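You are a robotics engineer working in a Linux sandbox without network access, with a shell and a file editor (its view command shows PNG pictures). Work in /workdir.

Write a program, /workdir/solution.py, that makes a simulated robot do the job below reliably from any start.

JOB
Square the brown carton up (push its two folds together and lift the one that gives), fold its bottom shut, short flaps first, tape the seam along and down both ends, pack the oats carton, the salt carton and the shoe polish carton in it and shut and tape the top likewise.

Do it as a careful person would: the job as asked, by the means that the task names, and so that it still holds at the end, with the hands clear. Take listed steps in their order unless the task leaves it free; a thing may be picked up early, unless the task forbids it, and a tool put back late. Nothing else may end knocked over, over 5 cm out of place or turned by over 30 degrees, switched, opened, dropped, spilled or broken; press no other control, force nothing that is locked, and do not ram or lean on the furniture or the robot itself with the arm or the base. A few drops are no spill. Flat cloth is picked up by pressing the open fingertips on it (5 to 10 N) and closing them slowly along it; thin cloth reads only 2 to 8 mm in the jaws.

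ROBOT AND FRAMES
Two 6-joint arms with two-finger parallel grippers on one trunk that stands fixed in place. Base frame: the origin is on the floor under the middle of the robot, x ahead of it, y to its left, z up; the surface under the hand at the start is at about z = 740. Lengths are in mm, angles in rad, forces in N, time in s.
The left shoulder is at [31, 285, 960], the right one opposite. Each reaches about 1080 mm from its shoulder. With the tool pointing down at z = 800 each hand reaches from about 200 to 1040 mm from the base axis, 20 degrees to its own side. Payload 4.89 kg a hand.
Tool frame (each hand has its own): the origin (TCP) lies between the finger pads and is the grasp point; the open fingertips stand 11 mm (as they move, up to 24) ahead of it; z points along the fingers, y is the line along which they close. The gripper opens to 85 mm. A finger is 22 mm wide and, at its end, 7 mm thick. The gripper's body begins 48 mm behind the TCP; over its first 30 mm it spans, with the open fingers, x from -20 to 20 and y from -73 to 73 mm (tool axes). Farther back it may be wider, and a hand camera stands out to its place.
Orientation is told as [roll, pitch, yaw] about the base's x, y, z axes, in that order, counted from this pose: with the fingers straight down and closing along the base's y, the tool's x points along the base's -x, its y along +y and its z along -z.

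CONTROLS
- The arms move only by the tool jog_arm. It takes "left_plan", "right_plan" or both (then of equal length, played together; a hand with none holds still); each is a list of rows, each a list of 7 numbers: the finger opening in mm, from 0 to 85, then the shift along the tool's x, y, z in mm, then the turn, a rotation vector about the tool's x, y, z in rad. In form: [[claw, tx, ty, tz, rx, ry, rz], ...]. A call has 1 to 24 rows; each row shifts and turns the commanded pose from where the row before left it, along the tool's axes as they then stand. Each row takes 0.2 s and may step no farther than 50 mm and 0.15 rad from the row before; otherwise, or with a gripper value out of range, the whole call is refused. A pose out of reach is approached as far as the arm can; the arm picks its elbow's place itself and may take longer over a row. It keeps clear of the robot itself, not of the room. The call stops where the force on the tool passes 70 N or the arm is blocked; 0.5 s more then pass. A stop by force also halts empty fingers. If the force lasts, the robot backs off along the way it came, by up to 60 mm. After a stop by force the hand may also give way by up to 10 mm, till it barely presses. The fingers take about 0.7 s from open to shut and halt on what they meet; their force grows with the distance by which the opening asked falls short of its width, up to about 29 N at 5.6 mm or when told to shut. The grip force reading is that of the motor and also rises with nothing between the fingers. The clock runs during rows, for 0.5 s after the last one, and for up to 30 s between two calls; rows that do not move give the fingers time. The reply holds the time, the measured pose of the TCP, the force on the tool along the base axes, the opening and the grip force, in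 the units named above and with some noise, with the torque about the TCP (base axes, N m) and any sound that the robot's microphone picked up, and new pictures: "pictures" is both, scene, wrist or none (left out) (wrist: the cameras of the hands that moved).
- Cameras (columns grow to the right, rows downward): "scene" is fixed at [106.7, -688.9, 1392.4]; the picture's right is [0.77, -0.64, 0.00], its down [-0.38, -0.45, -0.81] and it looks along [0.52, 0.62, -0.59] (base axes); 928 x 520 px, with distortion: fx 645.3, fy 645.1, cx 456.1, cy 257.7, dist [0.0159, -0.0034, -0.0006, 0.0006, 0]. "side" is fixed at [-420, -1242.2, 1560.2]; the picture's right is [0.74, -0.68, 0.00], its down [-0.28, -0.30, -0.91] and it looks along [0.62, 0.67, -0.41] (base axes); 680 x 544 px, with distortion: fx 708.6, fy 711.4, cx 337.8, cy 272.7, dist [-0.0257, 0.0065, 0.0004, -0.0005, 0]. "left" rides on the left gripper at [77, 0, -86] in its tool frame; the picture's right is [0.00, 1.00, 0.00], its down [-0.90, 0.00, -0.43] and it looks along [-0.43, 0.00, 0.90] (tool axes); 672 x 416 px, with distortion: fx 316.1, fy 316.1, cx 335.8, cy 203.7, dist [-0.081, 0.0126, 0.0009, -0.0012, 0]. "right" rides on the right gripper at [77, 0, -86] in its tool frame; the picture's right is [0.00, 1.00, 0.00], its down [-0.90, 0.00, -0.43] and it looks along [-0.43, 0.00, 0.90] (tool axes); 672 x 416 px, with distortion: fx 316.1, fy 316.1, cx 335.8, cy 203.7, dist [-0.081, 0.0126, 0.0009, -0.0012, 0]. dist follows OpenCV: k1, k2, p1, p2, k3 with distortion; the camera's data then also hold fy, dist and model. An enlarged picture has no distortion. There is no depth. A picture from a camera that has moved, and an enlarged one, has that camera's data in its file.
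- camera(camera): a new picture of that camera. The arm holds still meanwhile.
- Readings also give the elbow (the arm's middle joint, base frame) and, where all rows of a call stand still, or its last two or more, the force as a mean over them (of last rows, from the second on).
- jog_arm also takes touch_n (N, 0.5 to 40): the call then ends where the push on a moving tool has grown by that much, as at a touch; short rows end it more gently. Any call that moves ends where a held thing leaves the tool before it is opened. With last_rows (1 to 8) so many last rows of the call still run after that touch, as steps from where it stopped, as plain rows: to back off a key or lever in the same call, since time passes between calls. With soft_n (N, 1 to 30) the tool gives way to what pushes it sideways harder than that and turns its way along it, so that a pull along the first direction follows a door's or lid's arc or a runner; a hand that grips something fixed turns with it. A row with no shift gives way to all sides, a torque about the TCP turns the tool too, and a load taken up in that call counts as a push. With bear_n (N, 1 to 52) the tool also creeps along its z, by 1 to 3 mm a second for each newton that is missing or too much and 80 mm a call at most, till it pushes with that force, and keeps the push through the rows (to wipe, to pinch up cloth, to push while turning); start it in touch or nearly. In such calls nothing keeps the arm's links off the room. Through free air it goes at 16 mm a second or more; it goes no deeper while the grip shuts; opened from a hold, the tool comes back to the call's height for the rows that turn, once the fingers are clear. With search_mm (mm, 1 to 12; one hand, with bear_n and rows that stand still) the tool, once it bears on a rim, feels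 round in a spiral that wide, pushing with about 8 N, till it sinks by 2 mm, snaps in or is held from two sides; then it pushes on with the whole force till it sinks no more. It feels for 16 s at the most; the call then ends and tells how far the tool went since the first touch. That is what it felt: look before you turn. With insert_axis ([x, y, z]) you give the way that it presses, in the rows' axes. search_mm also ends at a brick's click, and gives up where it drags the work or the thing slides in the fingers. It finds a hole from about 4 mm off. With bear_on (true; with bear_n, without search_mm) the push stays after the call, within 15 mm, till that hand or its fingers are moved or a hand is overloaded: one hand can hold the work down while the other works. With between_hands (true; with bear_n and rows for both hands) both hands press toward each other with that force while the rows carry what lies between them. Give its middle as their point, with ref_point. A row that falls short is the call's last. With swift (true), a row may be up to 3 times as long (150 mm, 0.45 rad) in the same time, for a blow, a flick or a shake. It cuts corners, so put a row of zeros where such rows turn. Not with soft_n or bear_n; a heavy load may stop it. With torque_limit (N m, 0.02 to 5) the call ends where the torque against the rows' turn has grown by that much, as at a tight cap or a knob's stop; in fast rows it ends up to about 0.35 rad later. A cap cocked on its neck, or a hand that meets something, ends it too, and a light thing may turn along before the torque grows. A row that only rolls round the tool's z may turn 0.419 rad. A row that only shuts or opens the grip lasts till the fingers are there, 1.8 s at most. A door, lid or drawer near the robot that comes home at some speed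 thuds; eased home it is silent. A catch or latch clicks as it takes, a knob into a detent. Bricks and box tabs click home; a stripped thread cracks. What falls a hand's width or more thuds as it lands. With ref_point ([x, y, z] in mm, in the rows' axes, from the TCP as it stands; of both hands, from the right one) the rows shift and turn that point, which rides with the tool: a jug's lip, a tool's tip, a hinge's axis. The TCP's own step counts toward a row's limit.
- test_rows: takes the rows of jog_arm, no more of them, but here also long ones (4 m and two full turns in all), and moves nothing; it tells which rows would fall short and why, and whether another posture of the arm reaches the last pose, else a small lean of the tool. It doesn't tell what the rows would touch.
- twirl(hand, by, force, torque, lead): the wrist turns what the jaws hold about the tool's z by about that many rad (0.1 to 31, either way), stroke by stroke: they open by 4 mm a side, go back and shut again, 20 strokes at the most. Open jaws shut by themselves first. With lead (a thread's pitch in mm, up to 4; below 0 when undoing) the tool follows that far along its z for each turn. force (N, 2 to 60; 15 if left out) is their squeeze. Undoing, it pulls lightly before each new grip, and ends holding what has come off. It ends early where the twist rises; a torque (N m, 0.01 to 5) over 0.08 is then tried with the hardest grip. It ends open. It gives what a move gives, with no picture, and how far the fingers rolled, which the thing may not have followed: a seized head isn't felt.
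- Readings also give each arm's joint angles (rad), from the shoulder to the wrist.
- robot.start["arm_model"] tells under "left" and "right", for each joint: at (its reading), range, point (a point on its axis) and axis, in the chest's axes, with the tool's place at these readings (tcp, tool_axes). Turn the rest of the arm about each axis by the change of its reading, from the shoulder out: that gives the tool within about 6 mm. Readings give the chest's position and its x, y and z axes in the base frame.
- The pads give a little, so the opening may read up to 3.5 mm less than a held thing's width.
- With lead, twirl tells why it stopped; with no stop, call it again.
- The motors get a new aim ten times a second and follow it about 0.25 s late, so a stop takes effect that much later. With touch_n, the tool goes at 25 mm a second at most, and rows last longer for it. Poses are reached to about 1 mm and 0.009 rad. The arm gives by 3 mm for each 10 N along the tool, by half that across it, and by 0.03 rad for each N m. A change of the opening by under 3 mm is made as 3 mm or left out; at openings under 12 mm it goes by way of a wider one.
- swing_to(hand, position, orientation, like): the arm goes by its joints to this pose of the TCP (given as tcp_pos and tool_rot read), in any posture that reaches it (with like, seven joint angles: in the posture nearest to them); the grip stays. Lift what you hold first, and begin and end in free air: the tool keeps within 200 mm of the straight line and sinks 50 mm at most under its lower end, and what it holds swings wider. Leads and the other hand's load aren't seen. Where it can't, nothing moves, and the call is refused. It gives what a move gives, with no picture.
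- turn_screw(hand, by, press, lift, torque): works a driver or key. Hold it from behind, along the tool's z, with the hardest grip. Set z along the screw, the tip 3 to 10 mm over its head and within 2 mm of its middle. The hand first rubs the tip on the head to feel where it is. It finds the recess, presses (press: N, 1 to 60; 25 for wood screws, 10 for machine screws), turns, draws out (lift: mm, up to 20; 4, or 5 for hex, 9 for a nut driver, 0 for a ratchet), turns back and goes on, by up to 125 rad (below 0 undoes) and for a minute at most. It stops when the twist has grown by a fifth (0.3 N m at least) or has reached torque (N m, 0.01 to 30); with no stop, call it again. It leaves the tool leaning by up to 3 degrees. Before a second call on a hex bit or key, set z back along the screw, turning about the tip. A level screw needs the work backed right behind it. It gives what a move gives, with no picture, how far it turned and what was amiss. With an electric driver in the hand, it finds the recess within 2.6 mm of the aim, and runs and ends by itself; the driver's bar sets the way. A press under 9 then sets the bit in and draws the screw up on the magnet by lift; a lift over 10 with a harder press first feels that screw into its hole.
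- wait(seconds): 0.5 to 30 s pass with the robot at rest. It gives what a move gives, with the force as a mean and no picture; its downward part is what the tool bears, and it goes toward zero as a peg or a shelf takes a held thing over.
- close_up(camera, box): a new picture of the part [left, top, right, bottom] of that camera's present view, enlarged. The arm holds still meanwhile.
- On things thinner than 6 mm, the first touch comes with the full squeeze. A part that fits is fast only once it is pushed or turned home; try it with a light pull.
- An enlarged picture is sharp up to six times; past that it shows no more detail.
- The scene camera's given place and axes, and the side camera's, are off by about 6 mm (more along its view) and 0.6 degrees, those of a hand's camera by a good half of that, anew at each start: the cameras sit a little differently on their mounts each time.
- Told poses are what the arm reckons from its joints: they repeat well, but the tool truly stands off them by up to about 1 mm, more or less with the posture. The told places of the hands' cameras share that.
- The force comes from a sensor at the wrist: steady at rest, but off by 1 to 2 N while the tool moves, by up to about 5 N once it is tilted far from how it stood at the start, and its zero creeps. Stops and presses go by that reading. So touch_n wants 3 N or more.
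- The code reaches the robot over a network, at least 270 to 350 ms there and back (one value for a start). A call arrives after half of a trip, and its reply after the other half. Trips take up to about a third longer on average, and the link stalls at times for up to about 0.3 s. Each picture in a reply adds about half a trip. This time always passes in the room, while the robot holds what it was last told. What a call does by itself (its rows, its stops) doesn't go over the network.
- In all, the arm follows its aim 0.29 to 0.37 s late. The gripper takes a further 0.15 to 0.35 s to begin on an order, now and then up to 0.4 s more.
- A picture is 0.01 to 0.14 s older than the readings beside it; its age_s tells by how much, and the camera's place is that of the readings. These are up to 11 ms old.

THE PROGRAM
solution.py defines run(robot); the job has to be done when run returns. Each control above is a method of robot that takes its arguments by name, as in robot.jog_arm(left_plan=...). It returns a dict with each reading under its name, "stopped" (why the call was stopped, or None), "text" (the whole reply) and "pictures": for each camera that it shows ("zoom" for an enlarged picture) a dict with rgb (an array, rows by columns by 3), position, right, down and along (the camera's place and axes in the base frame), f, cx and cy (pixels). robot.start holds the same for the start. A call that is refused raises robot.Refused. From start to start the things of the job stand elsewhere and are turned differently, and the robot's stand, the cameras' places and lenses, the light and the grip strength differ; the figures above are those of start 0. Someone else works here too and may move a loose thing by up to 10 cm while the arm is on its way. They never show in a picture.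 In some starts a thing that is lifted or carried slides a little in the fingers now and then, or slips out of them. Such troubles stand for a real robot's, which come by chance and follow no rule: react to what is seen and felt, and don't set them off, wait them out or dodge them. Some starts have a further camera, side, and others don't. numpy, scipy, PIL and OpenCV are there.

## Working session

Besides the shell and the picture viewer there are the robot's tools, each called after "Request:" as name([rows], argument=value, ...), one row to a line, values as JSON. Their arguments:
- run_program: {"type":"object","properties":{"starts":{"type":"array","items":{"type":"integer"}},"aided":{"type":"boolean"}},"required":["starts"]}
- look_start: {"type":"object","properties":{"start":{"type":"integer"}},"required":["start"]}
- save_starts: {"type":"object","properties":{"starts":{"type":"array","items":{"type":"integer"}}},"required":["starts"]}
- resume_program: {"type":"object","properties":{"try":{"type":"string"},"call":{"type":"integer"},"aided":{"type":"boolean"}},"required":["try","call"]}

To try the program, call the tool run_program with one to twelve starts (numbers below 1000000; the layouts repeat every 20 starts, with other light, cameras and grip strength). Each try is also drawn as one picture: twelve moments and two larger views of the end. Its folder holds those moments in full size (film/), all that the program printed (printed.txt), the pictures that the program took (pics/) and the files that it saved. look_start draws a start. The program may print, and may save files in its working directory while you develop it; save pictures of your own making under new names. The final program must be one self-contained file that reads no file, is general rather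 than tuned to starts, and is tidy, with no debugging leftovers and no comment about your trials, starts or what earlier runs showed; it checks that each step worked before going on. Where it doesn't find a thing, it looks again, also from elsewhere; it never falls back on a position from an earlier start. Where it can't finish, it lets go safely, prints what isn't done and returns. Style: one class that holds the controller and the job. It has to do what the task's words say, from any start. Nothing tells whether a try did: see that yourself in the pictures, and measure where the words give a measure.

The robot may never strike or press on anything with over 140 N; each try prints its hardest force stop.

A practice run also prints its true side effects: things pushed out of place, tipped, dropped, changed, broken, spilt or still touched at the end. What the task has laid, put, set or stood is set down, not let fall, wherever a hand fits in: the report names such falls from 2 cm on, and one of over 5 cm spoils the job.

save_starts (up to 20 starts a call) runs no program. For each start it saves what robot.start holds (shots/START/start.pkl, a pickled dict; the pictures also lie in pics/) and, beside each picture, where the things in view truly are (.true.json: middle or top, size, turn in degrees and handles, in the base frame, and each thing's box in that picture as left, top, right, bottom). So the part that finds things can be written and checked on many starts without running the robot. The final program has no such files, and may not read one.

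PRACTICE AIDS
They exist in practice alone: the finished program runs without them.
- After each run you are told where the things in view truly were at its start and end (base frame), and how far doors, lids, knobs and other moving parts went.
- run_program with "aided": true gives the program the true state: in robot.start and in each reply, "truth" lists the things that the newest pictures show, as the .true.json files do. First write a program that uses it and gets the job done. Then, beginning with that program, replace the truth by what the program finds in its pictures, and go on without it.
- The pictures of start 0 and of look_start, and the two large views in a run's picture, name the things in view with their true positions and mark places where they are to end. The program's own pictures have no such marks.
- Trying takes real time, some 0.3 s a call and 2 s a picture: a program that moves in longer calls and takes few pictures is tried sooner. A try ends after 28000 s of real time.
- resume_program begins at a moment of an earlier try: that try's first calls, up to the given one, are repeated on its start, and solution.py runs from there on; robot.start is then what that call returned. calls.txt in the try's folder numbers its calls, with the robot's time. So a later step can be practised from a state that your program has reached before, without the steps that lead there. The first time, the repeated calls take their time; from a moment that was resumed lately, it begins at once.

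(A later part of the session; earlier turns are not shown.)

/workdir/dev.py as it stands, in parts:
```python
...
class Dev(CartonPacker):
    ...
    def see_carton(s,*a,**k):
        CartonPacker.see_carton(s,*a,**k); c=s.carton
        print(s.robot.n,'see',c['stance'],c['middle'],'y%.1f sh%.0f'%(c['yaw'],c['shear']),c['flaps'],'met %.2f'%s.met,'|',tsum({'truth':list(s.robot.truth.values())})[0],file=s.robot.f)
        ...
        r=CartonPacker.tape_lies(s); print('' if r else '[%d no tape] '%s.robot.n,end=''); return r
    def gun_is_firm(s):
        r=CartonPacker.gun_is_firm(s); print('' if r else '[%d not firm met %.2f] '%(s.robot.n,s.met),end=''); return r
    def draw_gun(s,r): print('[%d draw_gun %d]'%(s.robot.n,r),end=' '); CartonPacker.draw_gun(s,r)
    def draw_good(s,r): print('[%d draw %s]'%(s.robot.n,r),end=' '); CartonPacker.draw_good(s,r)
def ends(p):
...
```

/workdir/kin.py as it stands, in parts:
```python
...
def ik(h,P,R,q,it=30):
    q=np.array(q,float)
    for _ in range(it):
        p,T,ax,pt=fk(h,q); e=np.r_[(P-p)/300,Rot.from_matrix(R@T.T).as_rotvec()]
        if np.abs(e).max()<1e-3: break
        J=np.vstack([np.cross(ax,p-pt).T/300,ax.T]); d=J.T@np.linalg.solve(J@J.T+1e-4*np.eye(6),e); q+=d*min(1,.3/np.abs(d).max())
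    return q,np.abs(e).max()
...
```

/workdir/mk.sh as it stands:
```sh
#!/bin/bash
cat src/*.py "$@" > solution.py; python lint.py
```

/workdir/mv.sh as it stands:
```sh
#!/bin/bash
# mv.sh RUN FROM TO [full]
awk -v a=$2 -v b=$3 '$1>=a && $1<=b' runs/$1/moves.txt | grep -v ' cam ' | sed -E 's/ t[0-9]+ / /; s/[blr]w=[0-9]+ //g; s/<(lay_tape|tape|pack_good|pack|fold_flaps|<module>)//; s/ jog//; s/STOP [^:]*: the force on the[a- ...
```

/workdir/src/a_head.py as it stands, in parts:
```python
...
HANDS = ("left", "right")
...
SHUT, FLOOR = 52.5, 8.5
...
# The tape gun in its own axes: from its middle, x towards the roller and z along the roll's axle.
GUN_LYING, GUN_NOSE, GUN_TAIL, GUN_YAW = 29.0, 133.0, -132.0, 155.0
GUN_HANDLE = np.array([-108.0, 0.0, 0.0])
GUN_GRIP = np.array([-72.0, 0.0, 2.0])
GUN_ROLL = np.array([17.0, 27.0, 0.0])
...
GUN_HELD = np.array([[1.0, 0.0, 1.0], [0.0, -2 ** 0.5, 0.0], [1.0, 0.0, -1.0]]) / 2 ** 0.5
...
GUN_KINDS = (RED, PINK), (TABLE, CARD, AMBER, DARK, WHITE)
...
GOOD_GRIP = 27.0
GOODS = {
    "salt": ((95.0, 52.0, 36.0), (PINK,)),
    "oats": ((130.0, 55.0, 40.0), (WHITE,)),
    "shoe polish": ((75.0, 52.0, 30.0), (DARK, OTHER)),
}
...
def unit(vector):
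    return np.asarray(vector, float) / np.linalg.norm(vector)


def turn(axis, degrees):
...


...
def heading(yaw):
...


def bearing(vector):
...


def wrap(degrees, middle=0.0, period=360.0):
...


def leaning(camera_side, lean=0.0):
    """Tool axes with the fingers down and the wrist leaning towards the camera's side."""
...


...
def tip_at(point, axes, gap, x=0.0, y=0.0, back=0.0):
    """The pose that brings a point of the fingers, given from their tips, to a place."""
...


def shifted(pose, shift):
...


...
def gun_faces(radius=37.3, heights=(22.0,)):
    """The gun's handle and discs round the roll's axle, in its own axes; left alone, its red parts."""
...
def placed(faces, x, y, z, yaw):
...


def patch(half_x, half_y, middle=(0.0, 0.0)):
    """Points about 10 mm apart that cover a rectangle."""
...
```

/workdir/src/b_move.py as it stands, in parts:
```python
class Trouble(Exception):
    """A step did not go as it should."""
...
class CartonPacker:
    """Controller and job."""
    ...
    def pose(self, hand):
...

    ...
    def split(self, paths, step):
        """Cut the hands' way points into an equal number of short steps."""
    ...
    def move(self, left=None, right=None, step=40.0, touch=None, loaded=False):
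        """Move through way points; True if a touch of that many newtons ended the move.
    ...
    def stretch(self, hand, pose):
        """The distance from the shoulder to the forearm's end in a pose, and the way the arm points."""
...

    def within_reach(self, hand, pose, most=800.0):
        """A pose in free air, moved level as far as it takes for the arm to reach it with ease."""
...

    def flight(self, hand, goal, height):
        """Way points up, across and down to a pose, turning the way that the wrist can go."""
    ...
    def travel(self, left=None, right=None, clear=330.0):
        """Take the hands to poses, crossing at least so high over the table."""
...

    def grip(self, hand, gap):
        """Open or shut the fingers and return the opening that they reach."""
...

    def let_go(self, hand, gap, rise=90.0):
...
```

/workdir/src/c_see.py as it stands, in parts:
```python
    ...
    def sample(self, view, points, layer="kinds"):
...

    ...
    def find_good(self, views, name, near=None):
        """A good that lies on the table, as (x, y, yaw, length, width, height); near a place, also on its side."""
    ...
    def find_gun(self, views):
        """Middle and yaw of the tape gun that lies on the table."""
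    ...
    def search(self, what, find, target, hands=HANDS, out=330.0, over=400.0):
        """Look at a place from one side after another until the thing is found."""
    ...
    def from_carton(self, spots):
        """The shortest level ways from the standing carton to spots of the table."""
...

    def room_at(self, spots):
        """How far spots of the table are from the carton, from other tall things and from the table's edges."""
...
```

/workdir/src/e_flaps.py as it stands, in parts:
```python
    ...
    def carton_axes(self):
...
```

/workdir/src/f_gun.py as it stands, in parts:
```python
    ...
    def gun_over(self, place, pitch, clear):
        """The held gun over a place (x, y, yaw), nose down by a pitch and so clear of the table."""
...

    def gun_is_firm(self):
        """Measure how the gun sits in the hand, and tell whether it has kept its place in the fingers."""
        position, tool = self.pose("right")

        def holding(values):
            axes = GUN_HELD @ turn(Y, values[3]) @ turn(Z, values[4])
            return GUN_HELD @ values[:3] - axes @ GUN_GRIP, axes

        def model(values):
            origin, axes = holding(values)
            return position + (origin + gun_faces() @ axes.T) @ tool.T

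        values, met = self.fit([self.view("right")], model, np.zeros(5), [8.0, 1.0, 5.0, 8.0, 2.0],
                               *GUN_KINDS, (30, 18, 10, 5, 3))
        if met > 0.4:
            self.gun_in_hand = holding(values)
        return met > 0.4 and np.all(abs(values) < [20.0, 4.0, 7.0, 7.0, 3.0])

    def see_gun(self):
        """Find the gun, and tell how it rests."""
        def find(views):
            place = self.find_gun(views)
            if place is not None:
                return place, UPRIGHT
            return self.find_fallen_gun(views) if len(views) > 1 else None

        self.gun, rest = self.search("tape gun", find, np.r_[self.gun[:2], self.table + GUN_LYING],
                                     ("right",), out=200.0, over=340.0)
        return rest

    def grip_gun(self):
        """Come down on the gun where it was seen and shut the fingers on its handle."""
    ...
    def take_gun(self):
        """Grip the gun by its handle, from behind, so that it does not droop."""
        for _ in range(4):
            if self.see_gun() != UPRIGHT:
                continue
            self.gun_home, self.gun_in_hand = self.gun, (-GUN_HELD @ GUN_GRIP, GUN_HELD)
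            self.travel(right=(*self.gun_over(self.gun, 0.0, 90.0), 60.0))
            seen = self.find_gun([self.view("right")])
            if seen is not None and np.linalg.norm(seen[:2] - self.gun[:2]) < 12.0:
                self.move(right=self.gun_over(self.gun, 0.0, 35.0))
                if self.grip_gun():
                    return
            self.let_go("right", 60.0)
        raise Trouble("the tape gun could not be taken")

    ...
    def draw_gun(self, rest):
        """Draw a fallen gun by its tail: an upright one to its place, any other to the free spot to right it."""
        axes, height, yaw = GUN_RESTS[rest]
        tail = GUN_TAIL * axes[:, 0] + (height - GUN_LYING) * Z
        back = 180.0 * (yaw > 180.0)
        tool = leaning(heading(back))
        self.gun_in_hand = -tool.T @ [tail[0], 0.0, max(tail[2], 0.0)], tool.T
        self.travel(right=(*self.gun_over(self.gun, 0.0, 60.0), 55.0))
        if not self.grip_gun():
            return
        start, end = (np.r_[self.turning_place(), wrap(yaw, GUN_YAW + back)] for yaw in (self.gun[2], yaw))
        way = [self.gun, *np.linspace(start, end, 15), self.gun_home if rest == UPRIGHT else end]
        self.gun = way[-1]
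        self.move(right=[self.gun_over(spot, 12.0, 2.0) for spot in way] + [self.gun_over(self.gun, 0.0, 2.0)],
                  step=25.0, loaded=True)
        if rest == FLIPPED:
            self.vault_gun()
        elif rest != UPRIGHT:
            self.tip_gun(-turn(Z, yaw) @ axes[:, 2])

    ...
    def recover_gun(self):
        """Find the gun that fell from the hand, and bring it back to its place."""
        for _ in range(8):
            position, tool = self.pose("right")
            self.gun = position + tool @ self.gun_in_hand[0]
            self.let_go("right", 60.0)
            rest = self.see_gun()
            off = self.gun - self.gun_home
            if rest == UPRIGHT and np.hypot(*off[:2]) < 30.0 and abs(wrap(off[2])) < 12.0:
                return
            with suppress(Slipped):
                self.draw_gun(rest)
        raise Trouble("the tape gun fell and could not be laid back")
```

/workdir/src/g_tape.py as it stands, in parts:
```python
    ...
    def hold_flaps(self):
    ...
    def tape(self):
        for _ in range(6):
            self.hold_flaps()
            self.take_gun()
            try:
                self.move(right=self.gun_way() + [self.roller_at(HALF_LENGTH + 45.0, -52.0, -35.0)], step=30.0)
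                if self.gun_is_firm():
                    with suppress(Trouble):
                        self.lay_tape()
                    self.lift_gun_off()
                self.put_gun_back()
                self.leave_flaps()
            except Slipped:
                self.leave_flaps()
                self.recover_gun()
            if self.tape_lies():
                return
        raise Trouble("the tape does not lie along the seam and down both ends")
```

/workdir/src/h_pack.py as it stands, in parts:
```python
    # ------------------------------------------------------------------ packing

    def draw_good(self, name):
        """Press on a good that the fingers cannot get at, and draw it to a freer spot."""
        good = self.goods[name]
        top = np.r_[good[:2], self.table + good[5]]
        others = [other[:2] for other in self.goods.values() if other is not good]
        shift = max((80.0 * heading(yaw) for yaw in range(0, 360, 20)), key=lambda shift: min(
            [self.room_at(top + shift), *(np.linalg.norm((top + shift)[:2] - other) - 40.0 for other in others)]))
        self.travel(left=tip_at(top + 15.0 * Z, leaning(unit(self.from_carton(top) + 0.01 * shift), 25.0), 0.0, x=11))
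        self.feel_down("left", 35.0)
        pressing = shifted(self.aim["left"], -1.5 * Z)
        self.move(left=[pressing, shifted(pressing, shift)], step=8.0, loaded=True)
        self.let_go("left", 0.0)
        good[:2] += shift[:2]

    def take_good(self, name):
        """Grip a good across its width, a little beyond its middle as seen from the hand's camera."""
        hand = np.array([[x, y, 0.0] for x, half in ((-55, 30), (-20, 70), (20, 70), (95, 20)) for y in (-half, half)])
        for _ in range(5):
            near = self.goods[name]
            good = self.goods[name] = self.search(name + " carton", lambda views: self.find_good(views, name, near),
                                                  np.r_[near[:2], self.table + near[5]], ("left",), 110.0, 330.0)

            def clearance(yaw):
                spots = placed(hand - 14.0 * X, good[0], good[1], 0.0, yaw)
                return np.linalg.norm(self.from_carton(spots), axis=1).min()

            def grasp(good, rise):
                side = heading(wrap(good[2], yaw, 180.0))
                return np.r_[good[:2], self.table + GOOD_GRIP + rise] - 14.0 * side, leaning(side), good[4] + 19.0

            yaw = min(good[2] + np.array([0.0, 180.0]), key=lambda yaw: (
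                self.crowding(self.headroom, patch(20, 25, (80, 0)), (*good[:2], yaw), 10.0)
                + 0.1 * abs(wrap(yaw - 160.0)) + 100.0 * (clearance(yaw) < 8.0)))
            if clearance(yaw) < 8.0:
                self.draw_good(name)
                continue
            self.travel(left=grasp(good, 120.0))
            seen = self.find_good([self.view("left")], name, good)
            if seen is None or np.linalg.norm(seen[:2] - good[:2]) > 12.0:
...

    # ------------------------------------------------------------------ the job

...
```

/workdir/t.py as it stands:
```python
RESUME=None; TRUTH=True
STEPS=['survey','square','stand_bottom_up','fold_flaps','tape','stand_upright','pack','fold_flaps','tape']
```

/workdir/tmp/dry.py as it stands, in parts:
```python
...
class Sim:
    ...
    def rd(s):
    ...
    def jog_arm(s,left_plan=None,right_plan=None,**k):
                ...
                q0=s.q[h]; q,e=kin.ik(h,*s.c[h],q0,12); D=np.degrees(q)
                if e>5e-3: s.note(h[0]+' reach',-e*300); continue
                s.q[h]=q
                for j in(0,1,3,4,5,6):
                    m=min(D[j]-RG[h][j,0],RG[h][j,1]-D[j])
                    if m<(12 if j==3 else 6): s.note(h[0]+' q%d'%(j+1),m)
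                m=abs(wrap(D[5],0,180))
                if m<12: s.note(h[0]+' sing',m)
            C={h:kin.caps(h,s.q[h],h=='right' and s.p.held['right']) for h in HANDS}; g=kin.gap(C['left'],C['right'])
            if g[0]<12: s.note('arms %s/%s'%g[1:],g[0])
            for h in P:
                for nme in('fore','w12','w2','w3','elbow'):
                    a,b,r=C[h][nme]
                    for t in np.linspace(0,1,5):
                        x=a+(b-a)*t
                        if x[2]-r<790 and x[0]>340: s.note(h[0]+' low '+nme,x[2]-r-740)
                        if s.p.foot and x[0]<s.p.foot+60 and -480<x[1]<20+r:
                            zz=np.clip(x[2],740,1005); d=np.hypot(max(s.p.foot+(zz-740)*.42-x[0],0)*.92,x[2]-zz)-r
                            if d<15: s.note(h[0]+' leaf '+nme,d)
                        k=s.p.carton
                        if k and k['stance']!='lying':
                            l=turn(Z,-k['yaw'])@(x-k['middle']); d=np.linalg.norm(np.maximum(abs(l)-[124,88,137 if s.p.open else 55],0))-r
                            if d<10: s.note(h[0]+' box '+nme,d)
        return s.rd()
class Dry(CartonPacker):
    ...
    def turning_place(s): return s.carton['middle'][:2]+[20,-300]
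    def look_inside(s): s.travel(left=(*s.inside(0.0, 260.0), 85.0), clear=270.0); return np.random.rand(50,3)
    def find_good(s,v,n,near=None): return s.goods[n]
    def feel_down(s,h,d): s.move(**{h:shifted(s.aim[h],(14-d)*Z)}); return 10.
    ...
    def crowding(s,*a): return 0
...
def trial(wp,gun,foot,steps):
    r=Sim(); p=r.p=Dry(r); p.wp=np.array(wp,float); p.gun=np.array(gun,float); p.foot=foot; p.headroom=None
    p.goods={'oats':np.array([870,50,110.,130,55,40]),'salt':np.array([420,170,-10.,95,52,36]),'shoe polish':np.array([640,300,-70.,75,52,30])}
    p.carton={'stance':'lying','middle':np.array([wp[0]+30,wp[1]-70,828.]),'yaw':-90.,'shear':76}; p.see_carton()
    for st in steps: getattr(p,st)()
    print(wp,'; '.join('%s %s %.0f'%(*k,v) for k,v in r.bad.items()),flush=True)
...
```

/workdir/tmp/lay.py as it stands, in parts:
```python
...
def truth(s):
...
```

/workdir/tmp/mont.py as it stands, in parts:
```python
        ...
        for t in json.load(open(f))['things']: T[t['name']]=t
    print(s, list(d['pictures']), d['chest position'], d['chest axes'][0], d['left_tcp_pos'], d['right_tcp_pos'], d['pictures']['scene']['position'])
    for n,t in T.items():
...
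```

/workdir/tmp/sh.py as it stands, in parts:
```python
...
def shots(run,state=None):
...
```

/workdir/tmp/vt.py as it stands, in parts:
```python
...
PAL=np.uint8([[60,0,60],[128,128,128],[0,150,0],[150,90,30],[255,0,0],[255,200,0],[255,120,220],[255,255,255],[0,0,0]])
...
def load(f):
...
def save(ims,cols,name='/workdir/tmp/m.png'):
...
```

```bash
cd /workdir; ./mv.sh 046_start120 180 193; echo; ./mv.sh 046_start121 214 221; ./mv.sh 046_start123 333 346; cd tmp; cat > t3.py <<'E'
from sh import *
p,V=shots('046_start120'); ks=[k for k in V if 180<k<193]; print(ks)
p2,V2=shots('046_start126')
save([cv2.resize(x,None,fx=.7,fy=.7) for x in [V[k]['rgb'] for k in ks[-2:]]+[V2[151]['rgb'],PAL[V2[151]['kinds']]]],2)
E
python t3.py
```

```text
180 push_to_end | l[502 -226 787] F[0.2 -1.1 0. ] g0/32 c[539.5 -248.5 793. ] y-45.0 @oats[482 -189 767 36 0]
181 push_to_end | l[508 -232 837] F[0.1 -0.1 -0.3] g0/32 c[539.5 -248. 793. ] y-45.0 
182 pack_good | l[530 -261 993] F[-0.2 -0.3 -0.3] g0/32 c[539.5 -248. 793. ] y-45.0 
183 travel<look_inside | l[530 -261 1008] F[-0.9 -0.3 -0.1] g85/0 c[539.5 -248. 793. ] y-45.0 
185 travel<look | l[492 152 1026] F[0. 0. -0.1] g85/0 c[539. -248. 792.5] y-45.0 
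187 travel<take_good | l[516 151 887] F[0.4 -0.7 0. ] g71/0 y-45.0 
189 take_good | l[519 148 803] F[-0.8 -0.3 0.2] g71/0 y-45.0 @salt[463 158 758 -108 0]
190 take_good | l[519 148 792] F[0.2 0.3 1.6] g71/0 TOUCH -45.0 
191 travel<draw_good | l[511 140 1070] F[-0.1 0.1 -0.7] g0/35 c[539. -248. 792.5] y-45.0 
192 travel<draw_good | l[510 138 818] F[0.2 -0.3 -0.1] g0/35 y-45.0 
193 feel_down<draw_good | l[510 138 784] F[0.1 -0.6 -0.1] g0/36 y-45.0 

214 push_to_end | l[644 -269 787] F[-1.1 1.3 1. ] g0/34 c[619.5 -229. 793. ] y-45.0 @salt[680 -286 765 -125 0]
215 push_to_end | l[638 -263 836] F[-0.1 0.3 -0.2] g0/33 c[619.5 -229. 793. ] y-45.0 
216 pack_good | l[609 -242 994] F[0. 0.5 -0.1] g0/33 c[619.5 -229. 793. ] y-45.0 
217 travel<look_inside | l[610 -243 1010] F[-0.5 0.6 0.5] g85/0 c[619.5 -229. 793. ] y-45.0 
219 travel<look | l[784 -60 1019] F[0.2 0.4 0. ] g85/0 c[619.5 -229. 793. ] y-45.0 
221 travel<take_good | l[796 -67 988] F[-0.5 0.7 0. ] g71/0 c[619.5 -229. 793. ] y-45.0 
333 grip<take_good | l[692 79 768] F[-0.5 -0.2 0.5] g52/17 c[599.5 -180. 793. ] y-45.0 
334 travel<look | r[441 -337 1157] F[-0.5 -0.2 -0.7] g85/0 c[599.5 -180. 793. ] y-45.0 
335 see upright [599.7 -178. 793.4] y-44.4 sh90 [0.9 0.5 2.6 -2.2] met 0.96 | c[599.5 -180. 793. ] y-45.0 
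336 travel<set_good_in | l[659 -5 996] F[-0.1 -0.1 0. ] g47/0 STOP row 12 (left hand): the held thing left the too c[599.5 -180. 793. ] y-45.0 heard=thud @shoe[651 25 755
337 travel<look_inside | l[586 -192 1009] F[-0.2 -0.1 0.2] g85/0 c[599.5 -180. 793. ] y-45.0 
339 travel<look | l[638 15 1020] F[-0.5 -0.5 0.8] g85/0 c[599.5 -180. 793. ] y-45.0 
341 travel<take_good | l[664 20 888] F[-0.6 -0.1 0.7] g71/0 c[599.5 -180. 793. ] y-45.0 
343 take_good | l[667 20 797] F[-0.5 -0.2 0.4] g71/0 c[599.5 -180. 793. ] y-45.0 
344 take_good | l[666 19 768] F[-0.4 -0.1 0.7] g71/0 c[599.5 -180. 793. ] y-45.0 
345 grip<take_good | l[666 19 768] F[-0.8 0. 3.1] g52/16 c[599.5 -180. 793. ] y-45.0 
346 travel<look | r[441 -337 1157] F[-0.3 -0.1 -0.7] g85/0 c[599.5 -180. 793. ] y-45.0 
[184, 186, 188]
```

View /workdir/tmp/m.png

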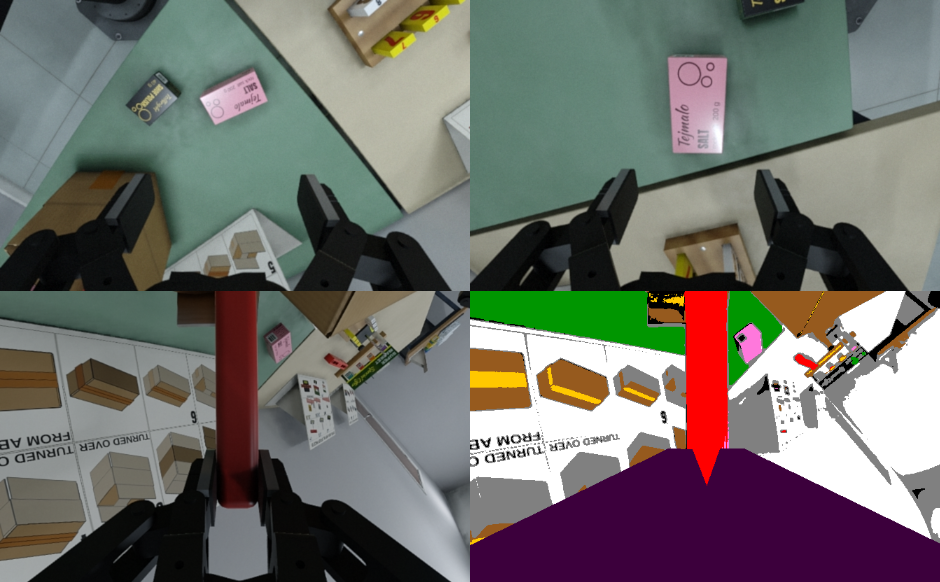

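```bash
cd /workdir
tail -3 runs/046_start121/calls.txt | cut -c1-300; cat tmp/moved.py | head -20; cd tmp; cat > t3.py <<'E'
from dry import *
import pickle
r=Sim(); p=r.p=Dry(r); S=pickle.load(open('../runs/046_start121/state168.pkl','rb')); p.carton=S['carton']; g=S['goods']['shoe polish']; print(g)
D=pickle.load(open('../runs/046_start121/shots.pkl','rb')); rd=D[-1][2]; print(np.degrees(rd['left_joint angles']).round(), rd['left_tcp_pos'],rd['left_tool_rot'])
r.q['left']=np.array(rd['left_joint angles']); p.reading=rd; p.aim['left']=r.c['left']=p.pose('left')
for yaw in (g[2],g[2]+180):
    side=heading(yaw); goal=(np.r_[g[:2],740+147]-14*side,leaning(side)); print(yaw,p.stretch('left',goal), p.crowding.__name__, CartonPacker.crowding(p,S['headroom'],patch(20,25,(80,0)),(*g[:2],yaw),10.))
    print([ (w[0].round(),round(bearing(w[1][:,0]))) for w in p.flight('left',goal,1070)])
    q,e=kin.ik('left',*goal,r.q['left'],60); print(np.degrees(q).round(),e)
E
python t3.py
```

```text
219 598.3 s jog_arm
220 598.6 s camera
221 603.4 s jog_arm
"""list jumps of things while no hand holds/pushes them"""
import re,sys,numpy as np
for r in sys.argv[1:]:
    was={}; o=[]
    for l in open(r+'/moves.txt'):
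        w=l.split()
        if w[1]=='see': continue
        it=[(m[1],m[2]) for m in re.finditer(r'@(\w+) ?\[([^]]*)\]',l)]+[('c',m[1]) for m in re.finditer(r' c\[([^]]*)\]',l)]
        for n,q in it:
            q=np.array(q.split(),float)
            if n in was and np.linalg.norm(q[:2]-was[n][:2])>12:
                busy={'c':('handle','lift_fold','slide_flat'),'red':('swing_gun','lay_tape','roll','press','carry','put_gun'),}.get(n,('pack_good',))
                if not any(b in w[2] for b in busy): o.append('%s %s %s %s->%s'%(w[0],w[2],n,was[n][:4].astype(int),q[:4].astype(int)))
            was[n]=q
    print(r[-3:],'; '.join(o))
[843.3 -97.6   4.1  75.   52.   30. ]
[ 24.  58.   0.  22.  83.  89. -21.] [784.0, -60.3, 1019.4] [0.0, -0.054, -0.791]
4.14072455114526 (np.float64(835.545094191314), array([ 0.9, -0.4,  0. ])) crowding 274.4093
[(array([ 761.,  -50., 1070.]), 135), (array([ 756.,  -52., 1070.]), 102), (array([ 750.,  -53., 1070.]), 69), (array([ 745.,  -54., 1070.]), 37), (array([ 739.,  -55., 1070.]), 4), (array([829., -99., 887.]), 4)]
[  26.   72.    0.   14.   86.   90. -150.] 0.05386088403868181
184.14072455114527 (np.float64(857.5034352160792), array([ 0.9, -0.4,  0. ])) crowding 0.0
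[(array([ 761.,  -50., 1070.]), 135), (array([ 758.,  -49., 1070.]), 147), (array([ 754.,  -48., 1070.]), 159), (array([ 750.,  -47., 1070.]), 172), (array([ 746.,  -45., 1070.]), -176), (array([857., -97., 887.]), -176)]
[25. 81.  0. -5. 76. 90. 29.] 0.13065606609701527
```

```bash
cd /workdir && python - <<'E'
s=open('src/h_pack.py').read()
b=s.index('    # ------------------------------------------------------------------ the job')
s='''    # ------------------------------------------------------------------ packing

    def see_good(self, hand, name):
        near = self.goods[name]
        self.goods[name] = self.search(name + " carton", lambda views: self.find_good(views, name, near),
                                       np.r_[near[:2], self.table + near[5]], (hand,), out=110.0, over=330.0)
        return self.goods[name]

    def grasp(self, good):
        """The pose for a grip across a good's width, a little beyond its middle as the camera sees it."""
        def cost(pose):
            yaw = bearing(pose[1][:, 0])
            return (self.crowding(self.headroom, patch(20, 25, (80, 0)), (*good[:2], yaw), 10.0)
                    + 0.1 * abs(wrap(yaw - 170.0)) + 300.0 * self.is_cramped(pose))

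        middle = np.r_[good[:2], self.table + GOOD_GRIP]
        return min(((middle - 14.0 * side, leaning(side), good[4] + 19.0)
                    for side in (heading(good[2]), -heading(good[2]))), key=cost)

    def take_good(self, hand, name):
        blocked = None
        for _ in range(6):
            good = self.see_good(hand, name)
            pose = self.grasp(good)
            if self.is_cramped(pose) or blocked is not None and np.linalg.norm(good[:2] - blocked) < 8.0:
                others = [other[:2] for other in self.goods.values() if other is not good]
                good[:2] += self.draw_aside(hand, np.r_[good[:2], self.table + good[5]], others)
                continue
            self.travel(**{hand: shifted(pose, 60.0 * Z)})
            if self.move(**{hand: pose}, step=4.0, touch=6.0):
                blocked = good[:2]
                continue
            seen = self.find_good([self.view(hand)], name, good)
            if seen is not None and np.linalg.norm(seen[:2] - good[:2]) < 10.0:
                if self.grip(hand, good[4] - 5.0) < good[4] + 3.0 and self.reading[hand + "_grip_force"] > 4.0:
                    self.held[hand] = name
                    return
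            self.let_go(hand, pose[2], 60.0)
        raise Trouble(f"the {name} carton could not be taken")

    def inside(self, hand, along, height, across=-20.0):
        """A hand in the open carton, so high over its floor; it leans where it would not reach."""
        middle, u, v = self.carton_axes()
        spot = np.r_[middle[:2], self.table + FLOOR + GOOD_GRIP] + along * u + across * v
        lean = np.clip(self.stretch(hand, (spot, leaning(v)))[0] - 790.0, 0.0, 40.0) / 4
        return self.within_reach(hand, (spot + (height - GOOD_GRIP) * Z, turn(v, -lean) @ leaning(v)), 830.0)

    def look_inside(self, hand):
        """The colours of what lies in the carton, at points 10 mm apart."""
        self.travel(**{hand: (*self.inside(hand, 0.0, 260.0), 85.0)}, clear=270.0)
        view, (x, y, _) = self.view(hand), self.carton["middle"]
        spots = placed(patch(110, 75), x, y, self.table + FLOOR + 35.0, self.carton["yaw"])
        return np.column_stack([weight * self.sample(view, spots, layer)
                                for layer, weight in (("red", 1.0), ("blue", 1.0), ("light", 0.4))])

    def set_good_in(self, hand, along):
        """Lower the held good into the carton until it rests on something, and let it go."""
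        for _ in range(3):
            self.travel(**{hand: self.inside(hand, along, 245.0)}, clear=255.0)
            if not self.move(**{hand: self.inside(hand, along, 75.0)}, step=5.0, touch=6.0):
                self.feel_down(hand, 62.0)
                return self.let_go(hand, self.gap[hand] + 17.0, 55.0)
            self.move(**{hand: self.inside(hand, along, 245.0)}, step=15.0)
            self.see_carton(hands=set(HANDS) - {hand})
        raise Trouble(f"the {self.held[hand]} carton does not go in")

    def push_to_end(self, hand, end):
        """Push the good that was set down last on to one end of the carton."""
        above, behind, pushed = (self.inside(hand, along * end, height, -15.0)
                                 for along, height in ((-16.0, 100.0), (-16.0, 38.0), (44.0, 38.0)))
        self.move(**{hand: [self.inside(hand, 0.0, 100.0), (*above, 0.0)]}, step=15.0)
        self.move(**{hand: [behind, pushed]}, step=5.0, touch=8.0)
        self.move(**{hand: shifted(self.aim[hand], 50.0 * Z - 8.0 * end * heading(self.carton["yaw"]))}, step=15.0)

    def pack_good(self, name, end):
        """Put a good in the carton, at one end or in the middle, and see that it lies there."""
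        for _ in range(5):
            hand, other = sorted(HANDS, key=lambda hand: max(self.stretch(hand, self.grasp(self.goods[name]))[0], 770))
            self.see_carton(hands=(other,))
            before = self.look_inside(hand)
            self.take_good(hand, name)
            try:
                self.set_good_in(hand, 38.0 * end)
                if end:
                    self.push_to_end(hand, end)
                self.move(**{hand: [self.inside(hand, 0.0, height) for height in (110.0, 245.0)]}, step=20.0)
            except Slipped:
                self.goods[name][:2] = self.pose(hand)[0][:2]
            changed = 100.0 * np.sum(np.linalg.norm(self.look_inside(hand) - before, axis=1) > 0.2)
            if changed > 0.45 * np.prod(self.goods[name][3:5]):
                del self.goods[name]
                return
        raise Trouble(f"the {name} carton is not in the brown one")

    def pack(self):
        for name, end in (("oats", -1), ("salt", 1), ("shoe polish", 0)):
            self.pack_good(name, end)

'''+s[b:]
open('src/h_pack.py','w').write(s)

s=open('src/f_gun.py').read()
a=s.index('    def gun_is_firm'); b=s.index('    def see_gun')
s=s[:a]+'''    def gun_is_firm(self):
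        """Measure how the gun sits in the hand, and tell whether it has kept its place in the fingers."""
        view, (position, tool) = self.view("right"), self.pose("right")

        def holding(slide, sink, droop, aside=0.0, skew=0.0):
            axes = GUN_HELD @ turn(Y, droop) @ turn(Z, skew)
            return GUN_HELD @ [slide, aside, sink] - axes @ GUN_GRIP, axes

        def model(values):
            origin, axes = holding(*values)
            return position + (origin + gun_faces() @ axes.T) @ tool.T

        for slide in (0.0, 30.0, -25.0, 60.0, 85.0):
            values, met = self.fit([view], model, [slide, 0.0, 0.0, 0.0, 0.0], [8.0, 5.0, 8.0, 1.0, 2.0],
                                   *GUN_KINDS, (30, 18, 10, 5, 3))
            if met > 0.6:
                break
        self.gun_in_hand = holding(*values[:3]) if met > 0.6 else holding(50.0, 0.0, 0.0)
        return met > 0.6 and np.all(abs(values[:3]) < [20.0, 9.0, 8.0])

'''+s[b:]
s=s.replace('''            self.travel(right=(*self.gun_over(self.gun, 0.0, 90.0), 60.0))
            seen = self.find_gun([self.view("right")])
            if seen is not None and np.linalg.norm(seen[:2] - self.gun[:2]) < 12.0:
                self.move(right=self.gun_over(self.gun, 0.0, 35.0))
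                if self.grip_gun():
                    return
''','''            self.travel(right=(*self.gun_over(self.gun, 0.0, 70.0), 60.0))
            if self.grip_gun() and self.gun_is_firm():
                return
''')
s=s.replace('''        tail = GUN_TAIL * axes[:, 0] + (height - GUN_LYING) * Z
''','''        grip = GUN_DRAWN * axes[:, 0] + (height - GUN_LYING) * Z
''')
s=s.replace('''        self.gun_in_hand = -tool.T @ [tail[0], 0.0, max(tail[2], 0.0)], tool.T
        self.travel(right=(*self.gun_over(self.gun, 0.0, 60.0), 55.0))
        if not self.grip_gun():
            return
''','''        self.gun_in_hand = -tool.T @ [grip[0], 0.0, max(grip[2], 0.0)], tool.T
        hover = *self.gun_over(self.gun, 0.0, 60.0), 55.0
        if self.is_cramped(hover):
            roll = placed(axes @ GUN_ROLL, self.gun[0], self.gun[1], self.table + height, self.gun[2])
            self.draw_aside("right", np.r_[roll[:2], 2.0 * roll[2] - self.table])
            return
        self.travel(right=hover)
        if not self.grip_gun():
            return
''')
s=s.replace("Draw a fallen gun by its tail:","Draw a fallen gun by its handle:")
open('src/f_gun.py','w').write(s)

s=open('src/a_head.py').read()
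s=s.replace("GUN_LYING, GUN_NOSE, GUN_TAIL, GUN_YAW = 29.0, 133.0, -132.0, 155.0","GUN_LYING, GUN_YAW = 29.0, 155.0\nGUN_NOSE, GUN_DRAWN, GUN_TAIL = 133.0, -85.0, -132.0")
open('src/a_head.py','w').write(s)

s=open('src/c_see.py').read()
s+='''    def is_cramped(self, pose):
        """Whether the carton is in the way of a hand that points down."""
        outline = np.concatenate([patch(20, 70), patch(75, 25, (20, 0))])
        return np.linalg.norm(self.from_carton(pose[0] + outline @ pose[1].T), axis=1).min() < 8.0

    def draw_aside(self, hand, top, others=()):
        """Press on the top of a thing that the fingers cannot get at, and draw it by a shift to a freer spot."""
        def room(shift):
            spot = top + shift
            return min([self.room_at(spot), *(np.linalg.norm(spot[:2] - other) - 40.0 for other in others)])

        shift = max((80.0 * heading(yaw) for yaw in range(0, 360, 20)), key=room)
        axes = leaning(unit(self.from_carton(top) + 0.01 * shift), 25.0)
        self.travel(**{hand: tip_at(top + 20.0 * Z, axes, 0.0, x=11)})
        if not self.move(**{hand: shifted(self.aim[hand], -35.0 * Z)}, step=1.5, touch=4.0):
            return np.zeros(2)
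        pressing = shifted(self.aim[hand], -1.5 * Z)
        self.move(**{hand: [pressing, shifted(pressing, shift)]}, step=8.0, loaded=True)
        self.move(**{hand: shifted(self.aim[hand], 30.0 * Z)})
        return shift[:2]

'''
open('src/c_see.py','w').write(s)
s=open('src/g_tape.py').read()
s=s.replace("for _ in range(6):\n            self.hold_flaps()","for _ in range(8):\n            self.hold_flaps()")
open('src/g_tape.py','w').write(s)
s=open('dev.py').read()
s=s.replace("def draw_good(s,r): print('[%d draw %s]'%(s.robot.n,r),end=' '); CartonPacker.draw_good(s,r)","def draw_aside(s,*a): print('[%d aside]'%s.robot.n,end=' '); return CartonPacker.draw_aside(s,*a)")
open('dev.py','w').write(s)
E
./mk.sh dev.py t.py; cd tmp; cat > t3.py <<'E'
from sh import *
class P(CartonPacker):
    def view(s,h): s.reading=s.V['reading']; return s.V
    def fit(s,*a):
        r=CartonPacker.fit(s,*a); s.r.append('%s%.2f'%(r[0][:3].round().astype(int),r[1])); return r
for st in (122,126,127):
    run='046_start%d'%st; p,V=shots(run,run+'/state9.pkl'); p.__class__=P; o=''
    for l in open(f'../runs/{run}/moves.txt'):
        if ' cam view<gun_is_firm' in l:
            k=int(l.split()[0]); p.V=V[k]; p.r=[]; f=p.gun_is_firm(); o+='%d %s %s; '%(k,'' if f else 'NO',' '.join(p.r))
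    print(st,o)
from lay import truth
for s in range(20):
    T=truth(s); o=''
    for n in GOODS:
        c=np.array(T[n+' carton']['centre']); pose=(c,leaning(-X)); o+='%4.0f/%4.0f '%tuple(p.stretch(h,pose)[0] for h in HANDS)
    print(s,o,end='|\n' if s%4==3 else '| ')
E
python t3.py
```

```text
122 84  [-4  2  3]0.85; 125  [-2  4  2]0.80; 168  [-1  3  2]0.90; 
126 85  [1 0 0]0.83; 118  [ 2  0 -1]0.79; 151 NO [-17  -2 -24]0.09 [ 8 -3 -6]0.12 [-23   0  -7]0.08 [58  2 -1]0.02 [46  5 -3]0.37; 223  [1 0 0]0.83; 256  [1 1 0]0.82; 
127 82  [-1  4  1]0.83; 115  [-1  4  0]0.83; 146  [-1  2  0]0.84; 177  [-2  4  0]0.85; 208  [-2  4  0]0.80; 241  [-2  4  0]0.83; 
0  420/ 606  621/ 723  412/ 468 | 1  591/ 715  632/ 621  829/ 735 | 2  485/ 726  663/ 843  352/ 614 | 3  536/ 735  738/ 821  594/ 679 |
4  688/ 806  693/ 908  476/ 576 | 5  528/ 707  669/ 797  420/ 606 | 6  765/ 797  660/ 698  578/ 630 | 7  379/ 725  562/ 769  436/ 615 |
8  482/ 735  505/ 644  406/ 551 | 9  484/ 661  613/ 814  360/ 623 | 10  492/ 571  547/ 752  319/ 581 | 11  367/ 577  661/ 889  414/ 781 |
12  476/ 692  629/ 745  391/ 518 | 13  523/ 753  644/ 713  760/ 872 | 14  664/ 640  788/ 833  489/ 619 | 15  569/ 671  697/ 766  613/ 572 |
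16  483/ 643  580/ 825  357/ 598 | 17  518/ 602  639/ 768  434/ 694 | 18  503/ 683  595/ 867  470/ 803 | 19  480/ 542  645/ 743  362/ 576 |
```

```bash
cd /workdir; sed -i 's/holding(50.0, 0.0, 0.0)/holding(75.0, 0.0, 0.0)/' src/f_gun.py; ./mk.sh dev.py t.py; cd tmp; python - <<'E'
s=open('dry.py').read()
s=s.replace("def look_inside(s): s.travel(left=(*s.inside(0.0, 260.0), 85.0), clear=270.0); return np.random.rand(50,3)","def look_inside(s,h): s.travel(**{h:(*s.inside(h,0.0, 260.0), 85.0)}, clear=270.0); return np.random.rand(500,3)\n    def room_at(s,x): return np.linalg.norm(s.from_carton(x))")
s=s.replace("h=='right' and s.p.held['right']","s.p.held[h]=='tape gun'")
s=s.replace("if k and k['stance']!='lying':","if k and k['stance']!='lying' and not(nme=='w3' and k['stance']=='upright'):")
open('dry.py','w').write(s)
E
cat > t2.py <<'E'
from dry import *
for wp,foot in(((530,-200),740),((620,-229),930),((630,-130),900)):
  for g in ((843,-98,4),(850,-60,90),(830,-150,135)):
    r=Sim(); p=r.p=Dry(r); p.foot=None; p.headroom=None
    p.carton={'stance':'upright','middle':np.r_[wp,792.],'yaw':-45.,'shear':90}; p.see_carton(); r.bad={}
    p.goods={'oats':np.array([640,200,110.,130,55,40]),'salt':np.array([*g,95,52,36.]),'shoe polish':np.array([640,300,-70.,75,52,30])}
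    p.pack(); print(wp,g,'; '.join('%s %s %.0f'%(*k,v) for k,v in r.bad.items()),flush=True)
E
python t2.py 2>&1 | cut -c1-400
```

```text
(530, -200) (843, -98, 4) 
(530, -200) (850, -60, 90) 
(530, -200) (830, -150, 135) 
(620, -229) (843, -98, 4) 
(620, -229) (850, -60, 90) 
(620, -229) (830, -150, 135) 
(630, -130) (843, -98, 4) take_good r q7 4; grip r q7 4; set_good_in r q7 4
(630, -130) (850, -60, 90) 
(630, -130) (830, -150, 135) 
```

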